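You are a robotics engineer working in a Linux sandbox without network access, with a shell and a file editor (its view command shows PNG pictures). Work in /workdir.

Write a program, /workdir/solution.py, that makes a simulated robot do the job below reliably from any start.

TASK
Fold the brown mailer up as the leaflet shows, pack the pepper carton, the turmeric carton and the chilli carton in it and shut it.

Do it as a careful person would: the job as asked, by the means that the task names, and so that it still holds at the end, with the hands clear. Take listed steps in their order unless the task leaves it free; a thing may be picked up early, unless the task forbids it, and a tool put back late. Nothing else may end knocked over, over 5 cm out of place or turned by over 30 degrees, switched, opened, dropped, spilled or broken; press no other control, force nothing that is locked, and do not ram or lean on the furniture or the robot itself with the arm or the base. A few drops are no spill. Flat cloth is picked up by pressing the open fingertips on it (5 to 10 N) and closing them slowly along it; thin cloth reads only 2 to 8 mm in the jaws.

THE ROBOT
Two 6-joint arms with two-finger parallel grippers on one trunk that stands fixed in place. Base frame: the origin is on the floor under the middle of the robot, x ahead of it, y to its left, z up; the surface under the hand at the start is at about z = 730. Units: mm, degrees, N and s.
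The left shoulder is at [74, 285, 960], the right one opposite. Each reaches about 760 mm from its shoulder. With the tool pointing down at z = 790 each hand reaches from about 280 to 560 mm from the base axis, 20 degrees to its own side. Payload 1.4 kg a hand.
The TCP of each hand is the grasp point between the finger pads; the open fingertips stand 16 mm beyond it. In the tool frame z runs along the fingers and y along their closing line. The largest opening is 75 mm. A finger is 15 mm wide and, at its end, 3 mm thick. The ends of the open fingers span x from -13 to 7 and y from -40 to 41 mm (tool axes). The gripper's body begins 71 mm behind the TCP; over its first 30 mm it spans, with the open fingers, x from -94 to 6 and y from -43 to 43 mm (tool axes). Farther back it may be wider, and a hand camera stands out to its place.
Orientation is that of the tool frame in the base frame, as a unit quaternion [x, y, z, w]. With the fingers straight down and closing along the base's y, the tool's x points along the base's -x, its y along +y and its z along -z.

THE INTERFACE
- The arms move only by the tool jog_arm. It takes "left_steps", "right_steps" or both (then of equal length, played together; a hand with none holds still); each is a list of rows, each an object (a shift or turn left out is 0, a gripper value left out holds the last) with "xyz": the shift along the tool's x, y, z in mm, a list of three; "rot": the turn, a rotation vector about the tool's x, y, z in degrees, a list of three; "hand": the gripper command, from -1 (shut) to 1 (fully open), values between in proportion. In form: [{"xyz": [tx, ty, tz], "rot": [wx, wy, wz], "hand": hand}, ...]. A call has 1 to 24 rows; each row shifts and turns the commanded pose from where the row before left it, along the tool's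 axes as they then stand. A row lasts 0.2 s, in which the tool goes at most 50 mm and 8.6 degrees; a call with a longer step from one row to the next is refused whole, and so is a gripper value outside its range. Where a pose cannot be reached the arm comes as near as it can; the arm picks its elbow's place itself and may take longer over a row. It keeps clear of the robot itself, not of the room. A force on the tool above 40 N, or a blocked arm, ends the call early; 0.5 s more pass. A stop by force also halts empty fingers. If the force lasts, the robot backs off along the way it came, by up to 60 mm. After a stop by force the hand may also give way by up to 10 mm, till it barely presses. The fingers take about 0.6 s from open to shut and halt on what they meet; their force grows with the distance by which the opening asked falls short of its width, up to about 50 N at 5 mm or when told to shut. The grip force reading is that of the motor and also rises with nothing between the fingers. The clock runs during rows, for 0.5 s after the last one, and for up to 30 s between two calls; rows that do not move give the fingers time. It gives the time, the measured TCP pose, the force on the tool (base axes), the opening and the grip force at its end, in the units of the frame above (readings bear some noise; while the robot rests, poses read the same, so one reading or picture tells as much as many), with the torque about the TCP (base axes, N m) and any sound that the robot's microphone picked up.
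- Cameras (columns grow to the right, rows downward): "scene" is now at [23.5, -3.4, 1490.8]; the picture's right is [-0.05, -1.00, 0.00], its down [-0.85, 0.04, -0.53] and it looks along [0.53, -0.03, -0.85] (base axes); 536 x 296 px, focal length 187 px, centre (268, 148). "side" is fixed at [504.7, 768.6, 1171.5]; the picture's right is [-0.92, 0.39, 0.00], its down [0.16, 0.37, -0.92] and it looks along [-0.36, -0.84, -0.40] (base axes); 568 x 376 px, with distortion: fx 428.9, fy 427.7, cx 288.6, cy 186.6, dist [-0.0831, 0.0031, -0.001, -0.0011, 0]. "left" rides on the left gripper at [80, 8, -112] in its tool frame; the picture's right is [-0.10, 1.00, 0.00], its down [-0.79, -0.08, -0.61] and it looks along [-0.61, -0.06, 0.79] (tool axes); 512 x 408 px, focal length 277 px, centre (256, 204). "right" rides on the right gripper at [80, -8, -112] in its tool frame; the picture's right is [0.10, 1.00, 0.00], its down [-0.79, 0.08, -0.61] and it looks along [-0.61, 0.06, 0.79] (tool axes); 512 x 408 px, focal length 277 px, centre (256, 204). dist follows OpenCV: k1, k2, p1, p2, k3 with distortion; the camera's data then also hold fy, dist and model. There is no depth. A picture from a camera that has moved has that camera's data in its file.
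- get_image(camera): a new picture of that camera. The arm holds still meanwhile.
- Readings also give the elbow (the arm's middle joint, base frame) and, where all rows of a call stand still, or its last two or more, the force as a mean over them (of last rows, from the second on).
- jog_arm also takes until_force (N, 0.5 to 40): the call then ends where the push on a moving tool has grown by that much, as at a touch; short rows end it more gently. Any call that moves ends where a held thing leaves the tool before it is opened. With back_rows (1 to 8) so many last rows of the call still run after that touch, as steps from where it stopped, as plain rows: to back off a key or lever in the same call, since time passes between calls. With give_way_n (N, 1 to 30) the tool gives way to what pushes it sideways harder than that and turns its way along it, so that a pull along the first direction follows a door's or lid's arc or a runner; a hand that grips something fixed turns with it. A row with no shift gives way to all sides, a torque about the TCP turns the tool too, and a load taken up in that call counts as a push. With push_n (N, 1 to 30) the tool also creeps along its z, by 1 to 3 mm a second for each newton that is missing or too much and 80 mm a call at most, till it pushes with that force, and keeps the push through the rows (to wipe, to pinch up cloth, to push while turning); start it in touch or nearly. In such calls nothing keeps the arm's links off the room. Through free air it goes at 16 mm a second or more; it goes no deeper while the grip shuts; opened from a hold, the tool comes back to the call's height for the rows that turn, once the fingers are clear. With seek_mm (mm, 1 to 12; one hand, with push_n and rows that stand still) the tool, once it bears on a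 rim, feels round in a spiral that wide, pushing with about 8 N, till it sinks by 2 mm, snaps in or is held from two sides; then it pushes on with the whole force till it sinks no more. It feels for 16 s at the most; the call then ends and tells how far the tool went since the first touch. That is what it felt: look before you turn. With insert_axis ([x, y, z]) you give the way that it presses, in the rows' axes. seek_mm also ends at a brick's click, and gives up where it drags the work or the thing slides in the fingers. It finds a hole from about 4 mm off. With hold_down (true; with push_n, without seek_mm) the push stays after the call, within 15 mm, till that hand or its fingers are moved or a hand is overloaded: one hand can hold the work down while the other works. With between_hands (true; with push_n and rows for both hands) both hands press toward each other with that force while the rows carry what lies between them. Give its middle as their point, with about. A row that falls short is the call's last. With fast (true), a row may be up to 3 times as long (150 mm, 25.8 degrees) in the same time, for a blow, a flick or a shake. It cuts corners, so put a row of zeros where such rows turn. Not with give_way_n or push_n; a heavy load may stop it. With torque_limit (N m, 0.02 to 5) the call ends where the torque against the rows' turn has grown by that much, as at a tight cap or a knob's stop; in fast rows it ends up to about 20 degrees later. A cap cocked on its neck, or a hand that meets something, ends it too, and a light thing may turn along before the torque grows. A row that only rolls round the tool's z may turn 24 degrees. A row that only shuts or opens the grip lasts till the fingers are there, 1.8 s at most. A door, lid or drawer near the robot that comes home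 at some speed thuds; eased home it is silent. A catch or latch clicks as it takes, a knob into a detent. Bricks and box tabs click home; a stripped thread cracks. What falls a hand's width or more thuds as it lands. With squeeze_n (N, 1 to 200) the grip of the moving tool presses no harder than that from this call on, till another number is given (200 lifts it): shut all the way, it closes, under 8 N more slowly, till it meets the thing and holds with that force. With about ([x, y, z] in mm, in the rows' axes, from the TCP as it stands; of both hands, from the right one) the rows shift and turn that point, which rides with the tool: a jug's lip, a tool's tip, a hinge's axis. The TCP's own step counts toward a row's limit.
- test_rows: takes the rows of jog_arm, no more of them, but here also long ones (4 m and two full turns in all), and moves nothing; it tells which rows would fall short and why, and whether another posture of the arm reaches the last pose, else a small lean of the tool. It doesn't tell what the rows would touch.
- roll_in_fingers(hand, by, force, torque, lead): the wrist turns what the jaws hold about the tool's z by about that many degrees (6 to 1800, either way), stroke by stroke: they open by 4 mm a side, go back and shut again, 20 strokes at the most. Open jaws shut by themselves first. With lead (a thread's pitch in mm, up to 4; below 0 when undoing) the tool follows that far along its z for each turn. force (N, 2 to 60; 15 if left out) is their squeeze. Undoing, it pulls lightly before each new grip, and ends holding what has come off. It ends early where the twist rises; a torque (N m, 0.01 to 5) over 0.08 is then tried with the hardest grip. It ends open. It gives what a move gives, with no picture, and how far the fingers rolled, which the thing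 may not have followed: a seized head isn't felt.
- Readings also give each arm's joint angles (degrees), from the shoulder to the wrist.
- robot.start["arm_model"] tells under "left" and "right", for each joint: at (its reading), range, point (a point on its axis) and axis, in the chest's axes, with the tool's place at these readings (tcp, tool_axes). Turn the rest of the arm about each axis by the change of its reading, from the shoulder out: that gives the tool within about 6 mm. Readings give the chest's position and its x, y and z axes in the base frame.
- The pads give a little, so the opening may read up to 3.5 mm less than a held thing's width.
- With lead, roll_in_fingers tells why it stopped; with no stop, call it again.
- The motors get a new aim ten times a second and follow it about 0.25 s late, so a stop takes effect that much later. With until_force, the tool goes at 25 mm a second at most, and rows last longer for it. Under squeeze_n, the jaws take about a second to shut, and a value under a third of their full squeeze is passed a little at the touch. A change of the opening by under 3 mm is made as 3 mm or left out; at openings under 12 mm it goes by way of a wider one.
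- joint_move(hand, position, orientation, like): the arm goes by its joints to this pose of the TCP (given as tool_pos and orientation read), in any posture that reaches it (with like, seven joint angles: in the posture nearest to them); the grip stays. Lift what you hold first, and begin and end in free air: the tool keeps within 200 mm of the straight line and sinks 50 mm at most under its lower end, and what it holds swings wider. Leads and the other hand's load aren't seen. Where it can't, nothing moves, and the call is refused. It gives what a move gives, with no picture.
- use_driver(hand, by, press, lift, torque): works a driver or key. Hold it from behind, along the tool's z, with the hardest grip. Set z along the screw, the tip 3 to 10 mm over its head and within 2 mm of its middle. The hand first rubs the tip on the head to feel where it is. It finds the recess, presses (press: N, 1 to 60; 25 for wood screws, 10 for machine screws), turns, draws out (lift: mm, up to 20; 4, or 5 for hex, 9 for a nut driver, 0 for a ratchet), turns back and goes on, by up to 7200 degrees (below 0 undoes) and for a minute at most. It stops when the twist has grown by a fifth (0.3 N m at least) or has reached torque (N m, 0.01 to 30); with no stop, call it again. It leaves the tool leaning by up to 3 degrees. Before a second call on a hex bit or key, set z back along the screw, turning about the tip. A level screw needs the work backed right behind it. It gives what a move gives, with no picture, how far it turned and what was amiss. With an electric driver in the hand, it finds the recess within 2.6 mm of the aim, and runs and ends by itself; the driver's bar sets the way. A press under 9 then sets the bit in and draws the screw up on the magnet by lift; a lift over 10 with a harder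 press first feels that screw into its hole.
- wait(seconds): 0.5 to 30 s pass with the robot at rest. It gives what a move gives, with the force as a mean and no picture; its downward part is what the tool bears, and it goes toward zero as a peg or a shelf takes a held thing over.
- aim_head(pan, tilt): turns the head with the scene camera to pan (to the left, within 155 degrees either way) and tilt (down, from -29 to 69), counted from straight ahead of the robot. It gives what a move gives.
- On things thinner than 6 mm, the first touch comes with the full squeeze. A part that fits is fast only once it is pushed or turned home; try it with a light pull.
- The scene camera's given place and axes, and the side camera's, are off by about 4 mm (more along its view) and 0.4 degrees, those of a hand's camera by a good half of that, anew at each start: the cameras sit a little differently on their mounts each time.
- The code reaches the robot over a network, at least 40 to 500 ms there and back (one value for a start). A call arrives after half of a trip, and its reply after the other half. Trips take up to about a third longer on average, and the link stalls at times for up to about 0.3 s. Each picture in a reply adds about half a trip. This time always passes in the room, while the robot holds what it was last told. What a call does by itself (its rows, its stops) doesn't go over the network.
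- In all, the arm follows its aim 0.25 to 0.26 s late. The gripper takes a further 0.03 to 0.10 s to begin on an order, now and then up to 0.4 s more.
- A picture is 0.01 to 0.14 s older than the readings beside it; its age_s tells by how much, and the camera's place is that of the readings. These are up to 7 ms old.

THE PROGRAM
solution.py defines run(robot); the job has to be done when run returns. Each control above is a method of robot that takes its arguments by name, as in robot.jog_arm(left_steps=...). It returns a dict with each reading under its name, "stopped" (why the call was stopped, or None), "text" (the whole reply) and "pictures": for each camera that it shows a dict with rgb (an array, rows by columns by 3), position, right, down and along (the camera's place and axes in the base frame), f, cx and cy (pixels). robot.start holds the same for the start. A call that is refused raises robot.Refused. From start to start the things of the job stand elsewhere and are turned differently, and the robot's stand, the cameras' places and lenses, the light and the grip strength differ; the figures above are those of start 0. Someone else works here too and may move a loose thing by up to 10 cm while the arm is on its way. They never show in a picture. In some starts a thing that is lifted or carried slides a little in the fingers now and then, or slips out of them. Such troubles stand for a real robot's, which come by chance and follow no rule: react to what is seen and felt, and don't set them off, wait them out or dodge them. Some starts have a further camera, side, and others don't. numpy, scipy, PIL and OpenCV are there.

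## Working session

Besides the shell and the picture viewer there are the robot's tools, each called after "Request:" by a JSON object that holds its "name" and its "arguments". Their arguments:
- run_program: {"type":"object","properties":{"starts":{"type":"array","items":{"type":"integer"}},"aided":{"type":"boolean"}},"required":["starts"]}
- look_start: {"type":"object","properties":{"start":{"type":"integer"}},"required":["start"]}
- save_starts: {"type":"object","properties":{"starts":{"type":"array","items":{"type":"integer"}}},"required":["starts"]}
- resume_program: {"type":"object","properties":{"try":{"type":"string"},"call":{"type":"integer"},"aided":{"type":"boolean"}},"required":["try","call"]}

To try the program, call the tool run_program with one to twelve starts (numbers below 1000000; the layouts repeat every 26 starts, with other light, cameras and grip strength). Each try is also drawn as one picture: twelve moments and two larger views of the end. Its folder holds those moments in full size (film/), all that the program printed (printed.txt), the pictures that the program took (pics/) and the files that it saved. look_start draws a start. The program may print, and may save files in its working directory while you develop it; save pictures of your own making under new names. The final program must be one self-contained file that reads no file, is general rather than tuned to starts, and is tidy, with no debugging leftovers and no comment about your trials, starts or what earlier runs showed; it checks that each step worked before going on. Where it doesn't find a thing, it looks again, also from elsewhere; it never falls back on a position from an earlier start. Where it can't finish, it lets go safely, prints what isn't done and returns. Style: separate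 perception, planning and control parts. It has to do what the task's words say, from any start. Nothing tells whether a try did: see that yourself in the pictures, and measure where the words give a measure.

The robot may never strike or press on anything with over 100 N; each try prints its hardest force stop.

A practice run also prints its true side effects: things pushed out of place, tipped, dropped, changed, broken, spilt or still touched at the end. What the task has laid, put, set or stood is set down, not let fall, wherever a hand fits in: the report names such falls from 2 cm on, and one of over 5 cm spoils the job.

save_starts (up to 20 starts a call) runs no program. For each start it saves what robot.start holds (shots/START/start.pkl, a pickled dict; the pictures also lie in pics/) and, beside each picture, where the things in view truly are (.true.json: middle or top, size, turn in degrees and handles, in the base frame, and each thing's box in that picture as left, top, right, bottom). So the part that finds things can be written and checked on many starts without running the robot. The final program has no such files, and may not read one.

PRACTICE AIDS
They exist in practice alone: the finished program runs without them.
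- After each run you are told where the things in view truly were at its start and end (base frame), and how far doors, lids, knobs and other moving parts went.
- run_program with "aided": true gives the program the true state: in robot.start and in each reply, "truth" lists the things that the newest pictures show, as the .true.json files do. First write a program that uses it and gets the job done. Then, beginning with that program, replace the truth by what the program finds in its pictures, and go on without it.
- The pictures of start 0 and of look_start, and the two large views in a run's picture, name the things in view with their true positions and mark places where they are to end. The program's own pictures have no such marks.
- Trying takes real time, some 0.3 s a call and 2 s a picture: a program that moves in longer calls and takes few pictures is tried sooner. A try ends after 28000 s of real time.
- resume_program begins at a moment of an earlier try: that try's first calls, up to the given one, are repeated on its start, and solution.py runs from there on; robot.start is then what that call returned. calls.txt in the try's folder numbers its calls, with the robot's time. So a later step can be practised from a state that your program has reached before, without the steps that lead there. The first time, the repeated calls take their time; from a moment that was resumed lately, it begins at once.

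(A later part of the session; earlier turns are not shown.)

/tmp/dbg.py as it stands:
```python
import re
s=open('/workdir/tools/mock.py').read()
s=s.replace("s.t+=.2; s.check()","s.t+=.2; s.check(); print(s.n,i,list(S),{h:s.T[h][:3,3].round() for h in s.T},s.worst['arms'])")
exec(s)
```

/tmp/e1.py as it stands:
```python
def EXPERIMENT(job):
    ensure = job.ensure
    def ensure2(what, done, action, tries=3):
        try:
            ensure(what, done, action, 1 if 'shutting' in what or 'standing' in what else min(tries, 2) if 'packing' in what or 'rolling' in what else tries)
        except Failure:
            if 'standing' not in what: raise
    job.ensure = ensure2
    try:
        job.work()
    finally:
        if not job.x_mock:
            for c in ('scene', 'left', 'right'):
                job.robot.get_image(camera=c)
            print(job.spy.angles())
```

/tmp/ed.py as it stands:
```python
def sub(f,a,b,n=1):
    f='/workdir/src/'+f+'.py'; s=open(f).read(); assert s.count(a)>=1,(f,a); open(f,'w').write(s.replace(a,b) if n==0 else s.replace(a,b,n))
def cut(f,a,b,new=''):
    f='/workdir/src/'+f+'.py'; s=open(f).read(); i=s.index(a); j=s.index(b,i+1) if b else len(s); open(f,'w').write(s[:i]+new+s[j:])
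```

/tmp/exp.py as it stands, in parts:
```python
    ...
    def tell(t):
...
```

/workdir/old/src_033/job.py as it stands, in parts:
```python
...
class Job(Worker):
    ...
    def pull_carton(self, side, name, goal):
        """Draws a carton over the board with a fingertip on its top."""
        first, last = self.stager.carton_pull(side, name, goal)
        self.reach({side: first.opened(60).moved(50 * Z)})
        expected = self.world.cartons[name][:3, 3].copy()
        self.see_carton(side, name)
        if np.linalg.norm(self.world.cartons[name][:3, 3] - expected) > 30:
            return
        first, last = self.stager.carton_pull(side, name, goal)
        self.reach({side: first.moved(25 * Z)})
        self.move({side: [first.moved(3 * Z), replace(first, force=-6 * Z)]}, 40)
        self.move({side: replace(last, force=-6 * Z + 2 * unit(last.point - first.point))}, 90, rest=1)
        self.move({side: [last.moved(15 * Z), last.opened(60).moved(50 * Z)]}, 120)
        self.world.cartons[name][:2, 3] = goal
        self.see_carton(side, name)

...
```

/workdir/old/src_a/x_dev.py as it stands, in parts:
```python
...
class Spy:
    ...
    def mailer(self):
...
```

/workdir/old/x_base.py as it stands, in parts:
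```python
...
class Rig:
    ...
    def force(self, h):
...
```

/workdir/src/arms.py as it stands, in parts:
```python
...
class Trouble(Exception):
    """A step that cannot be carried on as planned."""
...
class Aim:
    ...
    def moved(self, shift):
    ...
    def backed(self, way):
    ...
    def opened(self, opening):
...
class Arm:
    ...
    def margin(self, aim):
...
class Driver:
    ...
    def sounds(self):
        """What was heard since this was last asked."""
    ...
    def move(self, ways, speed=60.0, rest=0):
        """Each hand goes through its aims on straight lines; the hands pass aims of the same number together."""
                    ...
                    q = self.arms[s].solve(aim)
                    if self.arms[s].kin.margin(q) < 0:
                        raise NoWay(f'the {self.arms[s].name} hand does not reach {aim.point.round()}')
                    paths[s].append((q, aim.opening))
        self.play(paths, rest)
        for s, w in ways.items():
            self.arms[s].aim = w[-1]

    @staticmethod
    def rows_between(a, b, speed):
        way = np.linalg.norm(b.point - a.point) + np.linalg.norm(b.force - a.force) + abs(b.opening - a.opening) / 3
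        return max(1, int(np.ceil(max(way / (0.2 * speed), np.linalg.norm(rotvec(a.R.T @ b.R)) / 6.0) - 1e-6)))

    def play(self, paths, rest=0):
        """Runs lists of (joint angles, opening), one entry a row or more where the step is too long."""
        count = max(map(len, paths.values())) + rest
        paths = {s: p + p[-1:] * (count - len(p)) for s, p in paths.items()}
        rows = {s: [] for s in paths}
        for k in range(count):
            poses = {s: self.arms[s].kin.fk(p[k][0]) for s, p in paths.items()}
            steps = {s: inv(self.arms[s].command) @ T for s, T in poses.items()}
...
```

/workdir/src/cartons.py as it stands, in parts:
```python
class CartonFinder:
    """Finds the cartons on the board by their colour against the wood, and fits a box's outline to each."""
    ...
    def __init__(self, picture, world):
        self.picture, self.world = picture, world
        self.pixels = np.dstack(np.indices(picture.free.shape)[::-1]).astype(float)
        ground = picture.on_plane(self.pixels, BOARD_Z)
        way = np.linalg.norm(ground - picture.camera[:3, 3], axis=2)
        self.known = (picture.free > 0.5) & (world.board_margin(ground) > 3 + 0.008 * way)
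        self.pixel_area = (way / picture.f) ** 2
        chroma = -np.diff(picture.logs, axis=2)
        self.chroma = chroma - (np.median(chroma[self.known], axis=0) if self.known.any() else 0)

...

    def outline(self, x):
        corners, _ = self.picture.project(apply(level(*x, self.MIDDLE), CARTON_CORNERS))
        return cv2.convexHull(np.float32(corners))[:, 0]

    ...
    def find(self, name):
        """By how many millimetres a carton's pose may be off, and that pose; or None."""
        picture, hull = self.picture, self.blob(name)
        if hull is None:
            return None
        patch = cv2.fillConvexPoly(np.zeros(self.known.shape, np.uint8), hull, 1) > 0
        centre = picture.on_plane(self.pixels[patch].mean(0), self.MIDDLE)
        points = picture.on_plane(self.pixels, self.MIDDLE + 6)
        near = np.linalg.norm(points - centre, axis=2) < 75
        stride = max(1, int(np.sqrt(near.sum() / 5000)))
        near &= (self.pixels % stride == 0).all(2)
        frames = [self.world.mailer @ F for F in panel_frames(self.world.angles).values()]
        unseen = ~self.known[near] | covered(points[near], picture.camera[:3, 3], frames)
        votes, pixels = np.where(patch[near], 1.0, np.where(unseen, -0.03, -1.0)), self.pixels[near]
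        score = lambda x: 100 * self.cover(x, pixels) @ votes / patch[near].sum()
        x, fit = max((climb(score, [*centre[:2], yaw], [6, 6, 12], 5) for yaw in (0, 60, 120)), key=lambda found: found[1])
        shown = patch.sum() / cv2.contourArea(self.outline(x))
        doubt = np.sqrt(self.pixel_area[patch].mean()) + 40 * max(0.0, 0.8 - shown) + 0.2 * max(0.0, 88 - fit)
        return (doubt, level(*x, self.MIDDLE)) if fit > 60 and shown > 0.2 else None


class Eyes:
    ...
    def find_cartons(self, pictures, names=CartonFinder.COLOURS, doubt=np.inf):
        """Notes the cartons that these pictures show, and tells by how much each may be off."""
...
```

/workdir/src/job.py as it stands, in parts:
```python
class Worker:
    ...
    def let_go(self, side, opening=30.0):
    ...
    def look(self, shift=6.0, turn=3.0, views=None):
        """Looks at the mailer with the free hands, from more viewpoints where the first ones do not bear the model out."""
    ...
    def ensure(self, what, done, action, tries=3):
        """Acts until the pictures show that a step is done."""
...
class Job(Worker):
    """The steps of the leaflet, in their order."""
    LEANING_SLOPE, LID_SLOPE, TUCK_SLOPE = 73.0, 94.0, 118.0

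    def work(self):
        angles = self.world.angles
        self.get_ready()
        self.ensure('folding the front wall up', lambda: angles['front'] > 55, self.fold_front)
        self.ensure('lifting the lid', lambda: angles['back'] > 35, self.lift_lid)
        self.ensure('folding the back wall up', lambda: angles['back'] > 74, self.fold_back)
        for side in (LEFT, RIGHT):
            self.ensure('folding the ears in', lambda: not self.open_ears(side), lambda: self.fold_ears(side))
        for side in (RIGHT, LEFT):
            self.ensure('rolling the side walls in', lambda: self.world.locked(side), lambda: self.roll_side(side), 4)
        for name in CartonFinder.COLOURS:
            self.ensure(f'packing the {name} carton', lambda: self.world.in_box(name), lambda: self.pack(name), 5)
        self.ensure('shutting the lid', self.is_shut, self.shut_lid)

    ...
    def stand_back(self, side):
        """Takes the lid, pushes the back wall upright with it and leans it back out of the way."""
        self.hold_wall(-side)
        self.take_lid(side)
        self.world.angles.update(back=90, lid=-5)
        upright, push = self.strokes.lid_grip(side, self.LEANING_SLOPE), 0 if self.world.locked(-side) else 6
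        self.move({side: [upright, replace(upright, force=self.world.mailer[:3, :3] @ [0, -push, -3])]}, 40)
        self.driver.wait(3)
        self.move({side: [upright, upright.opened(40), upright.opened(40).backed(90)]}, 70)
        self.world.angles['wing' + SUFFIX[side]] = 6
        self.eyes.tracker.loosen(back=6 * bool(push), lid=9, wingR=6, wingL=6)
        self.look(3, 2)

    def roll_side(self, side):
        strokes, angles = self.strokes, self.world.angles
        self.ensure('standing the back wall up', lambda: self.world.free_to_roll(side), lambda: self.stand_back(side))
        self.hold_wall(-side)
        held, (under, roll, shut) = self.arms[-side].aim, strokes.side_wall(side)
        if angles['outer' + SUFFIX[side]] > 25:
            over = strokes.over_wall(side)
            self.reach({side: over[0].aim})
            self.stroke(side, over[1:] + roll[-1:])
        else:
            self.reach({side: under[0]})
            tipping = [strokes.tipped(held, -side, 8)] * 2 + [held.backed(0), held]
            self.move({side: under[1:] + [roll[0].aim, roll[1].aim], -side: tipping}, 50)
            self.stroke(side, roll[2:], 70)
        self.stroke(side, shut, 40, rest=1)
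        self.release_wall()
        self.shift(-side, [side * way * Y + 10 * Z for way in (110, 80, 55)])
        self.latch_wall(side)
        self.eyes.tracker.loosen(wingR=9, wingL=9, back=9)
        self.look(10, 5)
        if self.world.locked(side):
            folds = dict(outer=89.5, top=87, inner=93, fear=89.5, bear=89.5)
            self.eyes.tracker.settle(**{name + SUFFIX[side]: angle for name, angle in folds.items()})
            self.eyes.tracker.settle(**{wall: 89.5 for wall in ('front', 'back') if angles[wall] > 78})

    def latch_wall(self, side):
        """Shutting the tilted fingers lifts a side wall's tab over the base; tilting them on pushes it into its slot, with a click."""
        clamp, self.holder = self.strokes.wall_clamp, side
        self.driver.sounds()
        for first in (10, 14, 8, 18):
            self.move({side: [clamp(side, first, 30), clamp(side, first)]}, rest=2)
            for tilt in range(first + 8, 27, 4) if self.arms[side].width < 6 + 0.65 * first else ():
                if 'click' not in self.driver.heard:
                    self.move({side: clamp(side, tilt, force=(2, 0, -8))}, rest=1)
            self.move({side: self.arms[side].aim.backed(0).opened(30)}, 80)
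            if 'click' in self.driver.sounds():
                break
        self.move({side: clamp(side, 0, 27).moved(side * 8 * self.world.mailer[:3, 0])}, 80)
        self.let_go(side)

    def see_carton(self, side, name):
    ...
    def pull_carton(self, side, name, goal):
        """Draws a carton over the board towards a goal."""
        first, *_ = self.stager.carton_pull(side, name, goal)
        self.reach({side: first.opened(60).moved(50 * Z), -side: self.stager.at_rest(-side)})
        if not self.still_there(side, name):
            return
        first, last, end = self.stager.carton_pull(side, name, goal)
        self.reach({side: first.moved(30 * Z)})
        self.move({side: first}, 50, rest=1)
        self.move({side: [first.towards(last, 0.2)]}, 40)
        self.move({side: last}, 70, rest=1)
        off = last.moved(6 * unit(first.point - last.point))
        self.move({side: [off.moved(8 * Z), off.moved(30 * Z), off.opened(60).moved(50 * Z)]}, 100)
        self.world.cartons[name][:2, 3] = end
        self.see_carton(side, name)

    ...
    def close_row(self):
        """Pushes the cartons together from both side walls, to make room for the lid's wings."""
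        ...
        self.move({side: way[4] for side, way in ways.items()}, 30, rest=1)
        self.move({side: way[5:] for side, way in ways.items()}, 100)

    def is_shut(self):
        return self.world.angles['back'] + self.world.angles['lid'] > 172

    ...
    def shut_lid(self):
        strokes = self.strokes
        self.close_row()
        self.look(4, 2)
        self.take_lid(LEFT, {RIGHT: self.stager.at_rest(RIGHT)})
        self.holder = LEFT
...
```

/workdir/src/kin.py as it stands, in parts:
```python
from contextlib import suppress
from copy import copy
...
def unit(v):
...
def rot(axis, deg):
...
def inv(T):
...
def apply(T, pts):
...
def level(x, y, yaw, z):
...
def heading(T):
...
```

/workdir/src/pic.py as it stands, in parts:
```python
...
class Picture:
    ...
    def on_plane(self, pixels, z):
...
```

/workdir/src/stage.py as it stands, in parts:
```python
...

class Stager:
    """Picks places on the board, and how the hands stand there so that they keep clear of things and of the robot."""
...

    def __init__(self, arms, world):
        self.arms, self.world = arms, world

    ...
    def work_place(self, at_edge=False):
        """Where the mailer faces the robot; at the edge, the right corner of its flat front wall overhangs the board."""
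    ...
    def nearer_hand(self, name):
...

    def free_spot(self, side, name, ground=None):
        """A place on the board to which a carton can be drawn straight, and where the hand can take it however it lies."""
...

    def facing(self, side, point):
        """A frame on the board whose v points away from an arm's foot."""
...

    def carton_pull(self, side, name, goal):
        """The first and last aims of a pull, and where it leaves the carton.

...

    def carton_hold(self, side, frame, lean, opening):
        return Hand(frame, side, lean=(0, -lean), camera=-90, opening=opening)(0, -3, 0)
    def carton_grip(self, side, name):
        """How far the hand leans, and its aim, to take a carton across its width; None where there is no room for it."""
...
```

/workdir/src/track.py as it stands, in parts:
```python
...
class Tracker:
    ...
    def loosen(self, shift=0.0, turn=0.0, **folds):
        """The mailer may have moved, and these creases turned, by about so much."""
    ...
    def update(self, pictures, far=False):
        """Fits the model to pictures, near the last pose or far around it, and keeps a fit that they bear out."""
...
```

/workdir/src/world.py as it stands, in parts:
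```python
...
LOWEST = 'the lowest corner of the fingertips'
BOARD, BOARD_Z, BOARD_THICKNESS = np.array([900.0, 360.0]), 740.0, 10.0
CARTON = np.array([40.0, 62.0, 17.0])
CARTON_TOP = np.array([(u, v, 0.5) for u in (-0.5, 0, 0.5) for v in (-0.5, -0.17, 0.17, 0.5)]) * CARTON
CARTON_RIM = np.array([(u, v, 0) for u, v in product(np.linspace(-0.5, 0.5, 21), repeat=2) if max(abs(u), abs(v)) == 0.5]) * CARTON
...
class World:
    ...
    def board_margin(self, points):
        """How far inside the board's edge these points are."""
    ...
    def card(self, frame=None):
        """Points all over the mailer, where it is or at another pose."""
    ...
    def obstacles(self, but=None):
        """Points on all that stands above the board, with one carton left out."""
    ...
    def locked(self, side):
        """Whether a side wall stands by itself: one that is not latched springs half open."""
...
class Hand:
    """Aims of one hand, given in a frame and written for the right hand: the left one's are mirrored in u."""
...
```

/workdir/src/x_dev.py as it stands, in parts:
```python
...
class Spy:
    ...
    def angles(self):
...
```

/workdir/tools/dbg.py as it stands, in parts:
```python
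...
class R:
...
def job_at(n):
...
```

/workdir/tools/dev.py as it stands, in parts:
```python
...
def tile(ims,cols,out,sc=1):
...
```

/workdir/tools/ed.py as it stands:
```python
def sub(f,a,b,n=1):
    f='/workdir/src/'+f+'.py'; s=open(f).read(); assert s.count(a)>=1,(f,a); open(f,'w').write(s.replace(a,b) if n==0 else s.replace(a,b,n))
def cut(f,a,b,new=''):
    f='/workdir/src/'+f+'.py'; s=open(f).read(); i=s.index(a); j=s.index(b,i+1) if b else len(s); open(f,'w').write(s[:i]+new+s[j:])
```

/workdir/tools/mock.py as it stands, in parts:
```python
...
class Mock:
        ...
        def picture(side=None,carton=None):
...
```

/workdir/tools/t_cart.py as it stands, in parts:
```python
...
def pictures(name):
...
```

View /workdir/v/r.png

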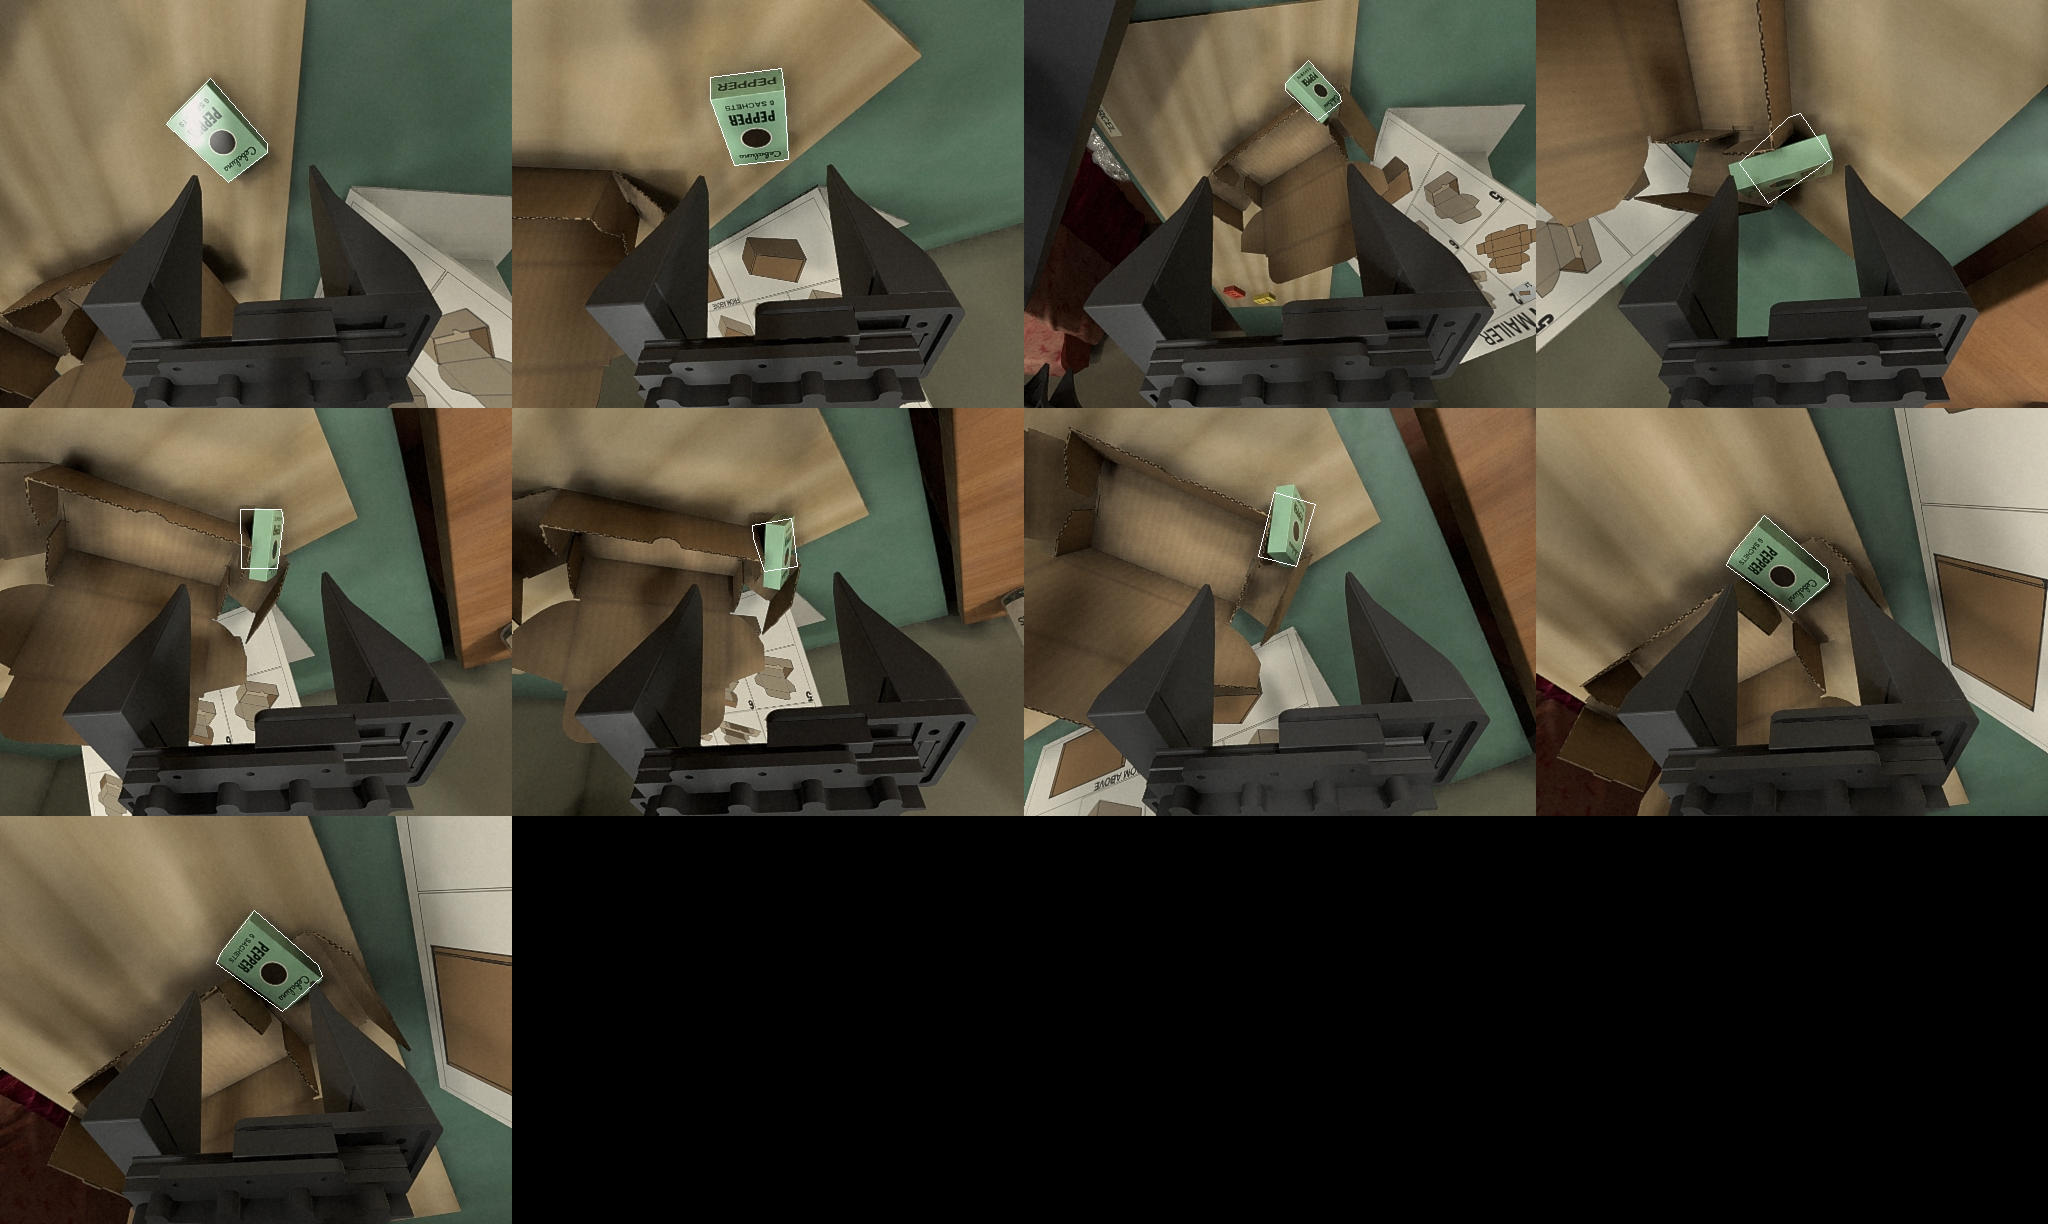

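```bash
cd /workdir/tools; cat > /tmp/p3.py <<'E'
from ed import *
cut('cartons','        self.known = (picture.free','    def outline(self','''        free = picture.free > 0.5
        self.on_wood = free & (world.board_margin(ground) > 3 + 0.008 * way)
        self.over_wood = self.on_wood | free & (world.board_margin(picture.on_plane(self.pixels, BOARD_Z + CARTON[2])) > -12)
        self.pixel_area = (way / picture.f) ** 2
        chroma = -np.diff(picture.logs, axis=2)
        self.chroma = chroma - (np.median(chroma[self.on_wood], axis=0) if self.on_wood.any() else 0)

    def blob(self, name):
        """The outline of the largest patch of a carton's colour or None, and the pixels that tell.

        Those just beyond the board's edge don't, where the table has that colour too."""
        colour = np.array(self.COLOURS[name])
        along, across = (self.chroma @ axis / (colour @ colour) for axis in (colour, [-colour[1], colour[0]]))
        rim = self.over_wood & ~self.on_wood
        known = self.on_wood if (along[rim] > 0.3).sum() > 0.25 * rim.sum() else self.over_wood
        mask = np.uint8(known & (along > 0.55) & (np.abs(across) < 0.45 * along))
        size = 1 + 2 * int(5 / np.sqrt(np.median(self.pixel_area[mask > 0]))) if mask.any() else 1
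        count, labels = cv2.connectedComponents(cv2.dilate(mask, np.ones((size, size))))
        areas = np.bincount(labels.ravel(), (mask * self.pixel_area).ravel(), count)
        return cv2.convexHull(np.int32(self.pixels[(labels == areas.argmax()) & (mask > 0)])) if areas.max() > 350 else None, known

''')
sub('cartons','picture, hull = self.picture, self.blob(name)','picture, (hull, known) = self.picture, self.blob(name)')
sub('cartons','np.zeros(self.known.shape','np.zeros(known.shape')
sub('cartons','unseen = ~self.known[near]','unseen = ~known[near]')
E
python3 /tmp/p3.py; python3 t_cart.py 044_start3 044_start5  044_start20 044_start10 044_start7 | cut -c1-170 | awk 'NR<8 || NR>26'
```

```text
044_start3 17  pepper m62 ~0.7 [3.4 5.8 0.5]
044_start3 197  pepper m61 ~0.7 [-8.   0.6  2. ]
044_start3 214  turmeric m18 ~7.6 [-8.1  0.5  1. ]
044_start3 216  turmeric m18 ~1.1 [-5.2  2.   1. ]
044_start3 218  turmeric m18 ~7.2 [-9.2  1.   0.2]
044_start3 226  turmeric m18 ~8.4 [-8.4 -1.8  0.2]
044_start3 228  turmeric m18 ~1.1 [-4.4  1.4  1. ]
044_start3 291  turmeric m18 ~8.1 [-7.4 -1.6  0.2]
044_start3 293  turmeric m18 ~1.1 [-4.2  1.8  0.2]
044_start5 17  pepper m71 ~0.8 [-0.1  5.5 -0.2]
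044_start5 197  pepper m71 ~0.7 [ 0.   8.2 -0.2]
044_start5 214  turmeric m57 ~0.7 [-0.4  4.3  0.5]
044_start20 202  turmeric m44 ~0.8 [1.2 1.3 0.2]
044_start20 205  turmeric m44 ~0.7 [ 1.1 -3.4  0.2]
044_start10 12  turmeric m72 ~0.8 [5.6 5.7 1. ]
044_start7 17  pepper m60 ~0.8 [ 5.7 -1.9 -0.2]
044_start7 19  turmeric m34 none
044_start7 191  pepper m60 ~0.7 [ 3.5 -2.2 -0.2]
044_start7 208  turmeric m35 ~0.7 [-0.9 -9.  -2. ]
```

```bash
cd /workdir/tools; cat > /tmp/q.py <<'E'
import sys; sys.path.insert(0,'/workdir/tools')
from t_cart import *
ims=[]
for c,p,world,T in pictures('044_start3'):
    if c not in (214,216): continue
    F=CartonFinder(p,world); s=F.find('turmeric'); im=p.rgb0.copy(); hull,known=F.blob('turmeric')
    im=(im*(.5+.5*known[...,None])).astype(np.uint8)
    cv2.polylines(im,[hull],True,(255,0,0),1); cv2.polylines(im,[np.int32(F.outline([*s[1][:2,3],heading(s[1])]))],True,(255,255,255),1); ims.append(im)
    print(world.board[:2,3],heading(world.board),T['turmeric'][:3,3])
tile(ims,2,'r')
E
python3 /tmp/q.py
```

```text
[517.5 -17. ] -44.57049855356495 [ 591.  -317.   748.5]
[517.5 -17. ] -44.57049855356495 [ 591.  -317.   748.5]
```

View /workdir/v/r.png

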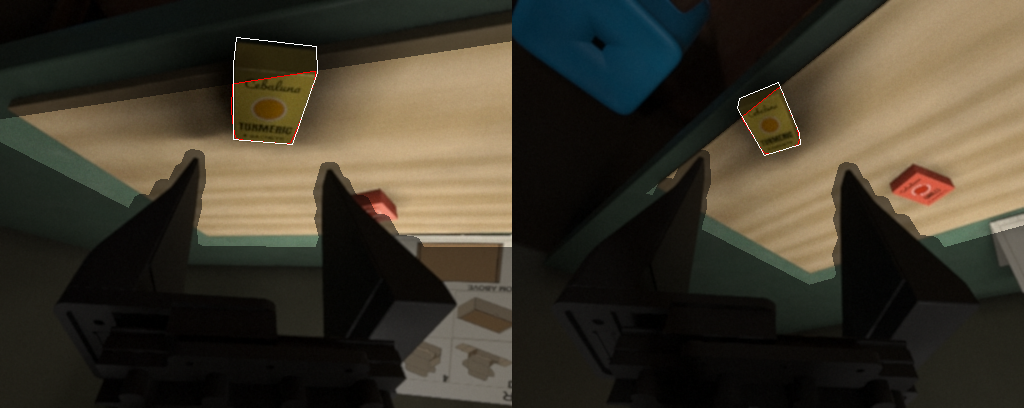

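```bash
cd /workdir/tools; cat > /tmp/p4.py <<'E'
from ed import *
cut('cartons','        free = picture.free > 0.5','        self.pixel_area =','''        margin = world.board_margin(ground)
        self.on_wood, self.over_wood = ((picture.free > 0.5) & (margin > least) for least in (3 + 0.008 * way, -35))
''')
sub('job','''        self.latch_wall(side)
        self.eyes.tracker.loosen(wingR=9, wingL=9, back=9)
        self.look(10, 5)
        if self.world.locked(side):''','''        clicked = self.latch_wall(side)
        self.eyes.tracker.loosen(wingR=9, wingL=9, back=9)
        self.look(10, 5)
        if clicked and self.world.locked(side):''')
sub('job','''            if 'click' in self.driver.sounds():
                break
        self.move({side: clamp(side, 0, 27).moved(side * 8 * self.world.mailer[:3, 0])}, 80)
        self.let_go(side)
''','''            if clicked := 'click' in self.driver.sounds():
                break
        self.move({side: clamp(side, 0, 27).moved(side * 8 * self.world.mailer[:3, 0])}, 80)
        self.let_go(side)
        return clicked
''')
E
python3 /tmp/p4.py; python3 t_cart.py 044_start3 044_start7 | cut -c1-170 | awk 'NR<7 || NR>27'
cat > /tmp/q.py <<'E'
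import sys; sys.path.insert(0,'/workdir/tools')
from dbg import *
for n in map(int,sys.argv[1:]):
    job=job_at(n); w=job.world; st=job.stager; w.mailer=st.work_place()
    w.angles.update(front=90,back=90,lid=-10,outerR=90,outerL=90,topR=87,topL=87,innerR=93,innerL=93,fearR=90,fearL=90,bearR=90,bearL=90)
    for name in ('pepper','turmeric','chilli'):
        s=f'{n} {name[0]} {w.cartons[name][:2,3].round()}'
        for k in range(5):
            side=st.nearer_hand(name)
            if st.carton_grip(side,name): s+=' grip'; break
            t0=time.time()
            try: a,b,end=st.carton_pull(side,name,st.free_spot(side,name))
            except Trouble as e: s+=' OUT'; break
            lean=lambda a: np.degrees(np.arccos(-a.R[2,2]))
            s+=f' |{"top" if a.force.any() else "rake" if a.opening else "hook"} z{a.point[2]-740:.0f} l{lean(a):.0f}>{lean(b):.0f} m{job.arms[side].margin(a):.0f} to{end.round()} {time.time()-t0:.1f}s'
            w.cartons[name][:2,3]=end
        del w.cartons[name]
        if 'to' in s or 'OUT' in s: print(s.replace('.]',']').replace('. ',' '))
E
python3 /tmp/q.py 1 2 3 4 5 6 8 9 11 18 20 22 23 25
```

```text
044_start3 17  pepper m62 ~0.7 [3.4 5.8 0.5]
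044_start3 197  pepper m61 ~0.7 [-8.   0.6  2. ]
044_start3 214  turmeric m18 ~0.7 [-6.6  0.6  1. ]
044_start3 216  turmeric m18 ~1.1 [-5.4  1.6  1. ]
044_start3 218  turmeric m18 ~1.1 [-9.6  1.2 -0.5]
044_start3 226  turmeric m18 ~0.7 [-7.2 -1.1  1. ]
044_start3 293  turmeric m18 ~1.1 [-4.5  1.5  1. ]
044_start7 17  pepper m60 ~0.8 [ 5.7 -1.9 -0.2]
044_start7 19  turmeric m34 none
044_start7 191  pepper m60 ~0.7 [ 3.5 -2.2 -0.2]
044_start7 208  turmeric m35 ~0.7 [ 0.3 -8.1 -2. ]
1 p [256 248] |rake z6 l20>0 m20 to[350 250] 0.1s grip
2 t [ 704 -135] |hook z6 l48>24 m11 to[ 630 -150] 0.7s grip
2 c [ 714 -325] |hook z6 l48>27 m25 to[ 648 -289] 0.5s |rake z6 l40>10 m27 to[ 540 -230] 0.1s grip
3 c [ 670 -124] |rake z6 l50>10 m20 to[ 530 -170] 0.1s grip
4 p [397 173] |rake z6 l30>10 m7 to[390 210] 0.2s grip
5 c [ 750 -226] |hook z6 l54>55 m12 to[ 679 -202] 0.4s |rake z6 l50>10 m22 to[ 530 -150] 0.1s grip
6 p [269  75] |rake z6 l0>0 m10 to[350 230] 0.2s grip
6 c [ 755 -199] |hook z6 l60>30 m6 to[ 682 -183] 0.4s |rake z6 l50>10 m15 to[ 530 -150] 0.1s grip
8 t [ 742 -218] |hook z6 l55>38 m14 to[ 676 -182] 0.3s |rake z6 l50>20 m25 to[ 530 -130] 0.1s grip
9 c [ 715 -231] |hook z6 l51>30 m13 to[ 646 -201] 0.4s |rake z6 l50>10 m36 to[ 530 -150] 0.1s grip
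11 p [272 220] |rake z6 l20>0 m27 to[350 220] 0.1s grip
11 t [ 694 -294] |rake z6 l50>10 m29 to[ 540 -260] 0.1s grip
18 t [ 676 -260] |rake z6 l50>10 m35 to[ 540 -240] 0.1s grip
18 c [ 768 -223] |top z17 l48>30 m21 to[ 693 -222] 1.6s |rake z6 l50>10 m15 to[ 540 -220] 0.1s grip
20 t [ 707 -219] |hook z6 l48>27 m23 to[ 637 -192] 0.5s |rake z6 l40>10 m23 to[ 530 -150] 0.1s grip
20 c [ 738 -125] |hook z6 l65>32 m11 to[ 664 -134] 0.5s grip
22 c [ 763 -155] |top z17 l48>30 m18 to[ 688 -153] 1.4s grip
23 t [ 725 -185] |hook z6 l54>24 m10 to[ 651 -195] 0.6s grip
23 c [ 712 -289] |rake z6 l50>10 m8 to[ 540 -230] 0.1s grip
25 p [210 288] |top z17 l48>0 m28 to[285 289] 4.2s |rake z6 l20>0 m27 to[350 290] 0.1s grip
25 c [ 713 -145] |hook z6 l54>24 m12 to[ 639 -155] 0.6s grip
```

```bash
cd /workdir/tools; cat > /tmp/p5.py <<'E'
from ed import *
cut('stage','    def free_spot(self','    def facing(self','''    def free_runs(self, name, spots):
        """What a carton lacks on its straight ways to these spots: room beside other things, and the board under it."""
        start = self.world.cartons[name][:2, 3]
        others = [apply(T, CARTON_TOP) for other, T in self.world.cartons.items() if other != name]
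        things = cKDTree(np.concatenate([self.world.card()] + others)[:, :2])
        room = things.query(start + (spots - start)[:, None] * np.linspace(0.1, 1, 10)[:, None])[0]
        lacks = [42 - self.world.board_margin(spots), min(42, things.query(start)[0] - 4) - room.min(1)]
        return np.maximum(lacks, 0).sum(0), room[:, -1]

    def free_spot(self, side, name, ground=None):
        """A place on the board to which a carton can be drawn straight, and where the hand can take it however it lies."""
        spots = np.mgrid[200:720:10, -460:461:10].reshape(2, -1).T.astype(float)
        length, reach = (np.linalg.norm(spots - point[:2], axis=1) for point in (self.world.cartons[name][:, 3], self.arms[side].kin.base))
        lack, room = self.free_runs(name, spots)
        lack += np.maximum(30 - length, 0) + (np.maximum(60 - ground.query(spots)[0], 0) if ground else 0)
        ease = np.minimum(np.min([spots[:, 0] - 320, 515 - reach, room - 70], 0), 25)
        return spots[np.argmax(ease * (0.3 if ground else 1) - 10 * lack - 0.06 * length)]

''')
cut('stage','    def carton_pull(self','    def carton_hold(','''    def fingertip(self, side, hand, spot, leans, things):
        """The room of a hand whose fingertips come down on a spot, and its aim, at the least of these leans that leaves enough."""
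        best = -99, None
        for lean in sorted(leans, key=np.linalg.norm):
            aim = hand(*spot, lean=lean)
            if self.arms[side].margin(aim) > 3:
                room = min(self.room(side, at, things) for at in (aim, aim.moved(30 * Z), aim.opened(60).moved(50 * Z)))
                best = max(best, (min(room, 14) - 0.06 * np.linalg.norm(lean), aim), key=lambda option: option[0])
                if room > 12:
                    break
        return best

    def carton_pull(self, side, name, goal):
        """The first and last aims of a pull towards a goal, and where it leaves the carton.

        Two fingertips rake it along from behind. Where they can't, one hooks it, or else presses on its top, for a short way."""
        carton, things = self.world.cartons[name], self.world.obstacles(but=name)
        whole = np.append(goal - carton[:2, 3], 0)
        pulls = [(self.RAKE, 0), *product(self.HOOKS, (0, 25, -25, 50, -50)), (self.PRESS, 0)]
        for (gap, z, opening, longest, cameras, leans), swerve in pulls:
            length, way = min(np.linalg.norm(whole), longest), rot(Z, swerve) @ unit(whole)
            frame, end = level(*carton[:2, 3], np.degrees(np.arctan2(way[1], way[0])) + 90, BOARD_Z), (carton[:3, 3] + length * way)[:2]
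            if swerve and self.free_runs(name, end[None])[0] > 8:
                continue
            rim = apply(inv(frame) @ carton, CARTON_RIM)
            behind = gap and gap + rim[np.abs(rim[:, 0]) < 12 + opening / 2, 1].max()
            for camera in cameras:
                hand = Hand(frame, side, camera=camera, tip=LOWEST, opening=opening)
                room, first = self.fingertip(side, hand, (0, behind, z), leans, things)
                if room > 1:
                    room, last = self.fingertip(side, hand, (0, min(behind, 22) - length, z), leans, things)
                if room > 1:
                    return *(replace(aim, force=Z * (0 if gap else -11)) for aim in (first, last)), end
        raise Trouble(f'the {name} carton is out of reach')

''')
sub('stage','''    def __init__(self, arms, world):''','''    LEANS = [lean for lean in product(range(-60, 61, 12), range(-60, 37, 6)) if np.hypot(*lean) < 66]
    RAKE = Pull(14, 6, 28, 999, (-90, 90), [(0, v) for v in range(-50, 51, 10)])
    HOOKS = Pull(16, 6, 0, 75, (0, 180), LEANS), Pull(9, 9, 0, 75, (0, 180), LEANS)
    PRESS = Pull(0, 17, 0, 75, (-90, 0, 180), LEANS)

    def __init__(self, arms, world):''')
sub('stage','''

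    LEANS''','''
    LEANS''')
sub('stage','''class Stager:''','''Pull = namedtuple('Pull', 'gap z opening longest cameras leans')


class Stager:''')
sub('kin','from contextlib','from collections import namedtuple\nfrom contextlib')
E
python3 /tmp/p5.py; python3 /tmp/q.py 2 5 6 7 8 10 12 13 14 15 16 17 18 19 20 21 22 24 25
```

```text
2 t [ 704 -135] |hook z6 l48>24 m11 to[ 630 -150] 0.1s grip
2 c [ 714 -325] |hook z6 l48>27 m25 to[ 648 -289] 0.1s |rake z6 l40>10 m27 to[ 540 -230] 0.0s grip
5 c [ 750 -226] |hook z6 l59>38 m11 to[ 679 -202] 0.1s |rake z6 l50>10 m22 to[ 530 -150] 0.0s grip
6 p [269  75] |rake z6 l20>10 m29 to[350 230] 0.0s grip
6 c [ 755 -199] |hook z6 l65>38 m6 to[ 682 -183] 0.1s |rake z6 l50>10 m15 to[ 530 -150] 0.0s grip
7 p [216  96] |hook z6 l12>24 m43 to[235 169] 2.4s |rake z6 l40>0 m34 to[350 170] 0.1s grip
8 t [ 742 -218] |hook z6 l55>38 m14 to[ 676 -182] 0.1s |rake z6 l50>10 m25 to[ 530 -130] 0.0s grip
10 p [184 120] OUT
12 p [269 255] |rake z6 l20>0 m24 to[350 250] 0.0s grip
13 p [216   7] |hook z6 l12>13 m37 to[237  79] 1.8s |rake z6 l50>0 m3 to[350 160] 0.1s grip
14 p [230 196] |hook z6 l60>0 m35 to[276 255] 2.5s |rake z6 l20>0 m25 to[350 260] 0.0s grip
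15 p [209 223] |top z17 l48>0 m23 to[284 221] 6.5s |rake z6 l20>0 m29 to[350 220] 0.1s grip
15 c [ 641 -203] |rake z6 l40>10 m28 to[ 540 -210] 0.0s grip
16 p [242 271] |rake z6 l30>0 m26 to[350 270] 0.0s grip
17 p [234 255] |hook z6 l61>27 m5 to[285 310] 2.2s |rake z6 l10>0 m15 to[350 270] 0.0s grip
18 t [ 676 -260] |rake z6 l50>10 m35 to[ 540 -240] 0.0s grip
18 c [ 768 -223] |hook z9 l60>32 m6 to[ 700 -254] 0.3s |rake z6 l50>10 m10 to[ 540 -240] 0.0s grip
19 c [ 676 -245] |rake z6 l50>10 m32 to[ 550 -290] 0.0s grip
20 t [ 707 -219] |hook z6 l48>27 m23 to[ 637 -192] 0.1s |rake z6 l40>10 m23 to[ 530 -150] 0.0s grip
20 c [ 738 -125] |hook z6 l65>32 m11 to[ 664 -134] 0.1s grip
21 p [229 222] |hook z6 l48>0 m29 to[278 279] 2.6s |rake z6 l20>0 m25 to[350 270] 0.1s grip
22 c [ 763 -155] |top z17 l59>42 m9 to[ 688 -153] 0.5s grip
25 p [210 288] |top z17 l42>0 m31 to[285 289] 6.3s |rake z6 l20>0 m27 to[350 290] 0.0s grip
25 c [ 713 -145] |hook z6 l54>24 m12 to[ 639 -155] 0.0s grip
```

```bash
cd /workdir/tools; cat > /tmp/p6.py <<'E'
from ed import *
sub('stage',"PRESS = Pull(0, 17, 0, 75, (-90, 0, 180), LEANS)","""PRESSES = [Pull(0, 17, 0, 90, (90, -90, 45, 135, 0, 180), leans) for leans in (UPRIGHT, LEANS)]""")
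sub('stage',"    RAKE = Pull","    UPRIGHT = [lean for lean in LEANS if np.hypot(*lean) < 33]\n    RAKE = Pull")
sub('stage',"[(self.RAKE, 0), *product(self.HOOKS, (0, 25, -25, 50, -50)), (self.PRESS, 0)]","[(self.RAKE, 0), (self.PRESSES[0], 0), *product(self.HOOKS, (0, 25, -25, 50, -50)), (self.PRESSES[1], 0)]")
sub('stage',"for at in (aim, aim.moved(30 * Z), aim.opened(60).moved(50 * Z)))","for at in (aim, aim.moved(25 * Z), self.hovering(aim)))")
sub('stage',"    def fingertip(self",'''    @staticmethod
    def hovering(aim):
        return aim.moved(25 * Z).backed(35).opened(60 - 30 * abs(aim.R[2, 1]))

    def fingertip(self''')
sub('job',"first.opened(60).moved(50 * Z)","self.stager.hovering(first)")
sub('job',"self.reach({side: first.moved(30 * Z)})","self.reach({side: first.moved(25 * Z)})")
sub('job',"off.moved(30 * Z), off.opened(60).moved(50 * Z)]","off.moved(25 * Z), self.stager.hovering(off)]")
E
python3 /tmp/p6.py; python3 /tmp/q.py 3 5 6 7 8 10 13 14 15 17 18 20 21 22 25
```

```text
3 c [ 670 -124] |rake z6 l50>10 m20 to[ 530 -170] 0.0s grip
5 c [ 750 -226] |hook z6 l59>38 m11 to[ 679 -202] 0.1s |rake z6 l50>10 m22 to[ 530 -150] 0.0s grip
6 p [269  75] |rake z6 l20>10 m29 to[350 230] 0.0s grip
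6 c [ 755 -199] |hook z6 l65>38 m6 to[ 682 -183] 0.1s |rake z6 l50>10 m15 to[ 530 -150] 0.0s grip
7 p [216  96] |top z17 l12>0 m24 to[297 135] 0.1s |rake z6 l10>0 m29 to[350 160] 0.1s grip
8 t [ 742 -218] |hook z6 l55>38 m14 to[ 676 -182] 0.1s |rake z6 l50>10 m25 to[ 530 -130] 0.0s grip
10 p [184 120] |top z17 l18>0 m22 to[271 141] 0.3s |rake z6 l20>0 m32 to[350 160] 0.1s grip
13 p [216   7] |top z17 l13>0 m18 to[275  75] 0.1s grip
14 p [230 196] |rake z6 l40>0 m36 to[350 200] 0.1s grip
15 p [209 223] |top z17 l12>0 m15 to[299 221] 0.1s |rake z6 l10>0 m23 to[350 220] 0.0s grip
15 c [ 641 -203] |rake z6 l40>10 m28 to[ 540 -210] 0.0s grip
17 p [234 255] |rake z6 l30>0 m24 to[350 250] 0.1s grip
18 t [ 676 -260] |rake z6 l50>10 m35 to[ 540 -240] 0.0s grip
18 c [ 768 -223] |hook z9 l60>30 m6 to[ 700 -254] 0.3s |rake z6 l50>10 m10 to[ 540 -240] 0.0s grip
20 t [ 707 -219] |top z17 l30>13 m16 to[ 623 -186] 0.1s |rake z6 l40>10 m31 to[ 530 -150] 0.0s grip
20 c [ 738 -125] |hook z6 l65>32 m11 to[ 664 -134] 0.1s grip
21 p [229 222] |rake z6 l40>0 m34 to[350 220] 0.1s grip
22 c [ 763 -155] |top z17 l59>36 m9 to[ 673 -153] 0.5s grip
25 p [210 288] |top z17 l18>0 m18 to[300 289] 0.1s grip
25 c [ 713 -145] |hook z6 l54>24 m12 to[ 639 -155] 0.1s grip
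```

```bash
cd /workdir/tools; cat > /tmp/p7.py <<'E'
from ed import *
sub('stage',"[(self.RAKE, 0), (self.PRESSES[0], 0), *product(self.HOOKS, (0, 25, -25, 50, -50)), (self.PRESSES[1], 0)]","[*product((self.RAKE, self.HOOKS[0], self.PRESSES[0]), [0]), *product(self.HOOKS, (0, 25, -25, 50, -50)), (self.PRESSES[1], 0)]")
sub('job',"""        self.close_row()
        self.look(4, 2)
        self.take_lid""","""        self.take_lid""")
sub('job',"""        self.move({side: way[5:] for side, way in ways.items()}, 100)
""","""        self.move({side: way[5:] for side, way in ways.items()}, 100)
        self.eyes.find_cartons(self.look(4, 2), doubt=10)
        self.row_closed = all(map(self.world.in_box, CartonFinder.COLOURS))
""")
sub('job',"""        self.ensure('shutting the lid'""","""        self.ensure('pushing the cartons together', lambda: self.row_closed, self.close_row)
        self.ensure('shutting the lid'""")
sub('job',"""94.0, 118.0
""","""94.0, 118.0
    row_closed = False
""")
E
python3 /tmp/p7.py; cd ..; EXP=/tmp/e1.py tools/mk.sh dev -; (START=5,7,18 python3 tools/mock.py > /tmp/m1.txt & START=22,10,15 python3 tools/mock.py > /tmp/m2.txt; wait); cat /tmp/m1.txt /tmp/m2.txt | cut -c1-150
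```

```text
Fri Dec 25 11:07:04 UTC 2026
######## start 5
   3s survey/reach      !!lm=4j4
ALL DONE 578.7999999999952
cpu 20
######## start 7
  27s pull_carton/reach    !!lm=2j4
 223s ensure2/fold_ears.1    !!lm=2j3
 267s ensure2/fold_ears.1    !!rm=2j3
 272s fold_ears/reach    !!rm=1j3
ALL DONE 561.5999999999931
cpu 20
######## start 18
 209s ensure2/fold_ears.1    !!lm=4j3
 215s fold_ears/reach    !!lm=3j3
 253s ensure2/fold_ears.1    !!rm=4j3
 258s fold_ears/reach    !!rm=3j3
 446s take_carton/pull_carton    !!rm=2j3
ALL DONE 582.9999999999957
cpu 21
######## start 22
 394s pack/reach        !!rm=3j3
 420s take_carton/pull_carton    !!rfloor=-17
 422s take_carton/pull_carton    !!rfloor=-12
 427s take_carton/pull_carton    !!rm=2j3
ALL DONE 546.499999999991
cpu 19
######## start 10
 221s ensure2/fold_ears.1    !!lm=2j3
 264s ensure2/fold_ears.1    !!rm=2j3
 269s fold_ears/reach    !!rm=1j3
ALL DONE 577.5999999999952
cpu 23
######## start 15
 196s ensure2/fold_ears.1    !!lm=2j3
 201s fold_ears/reach    !!lm=1j3
 239s ensure2/fold_ears.1    !!rm=2j3
 244s fold_ears/reach    !!rm=1j3
 405s pack/reach        !!rm=4j3
ALL DONE 558.299999999993
cpu 19
```

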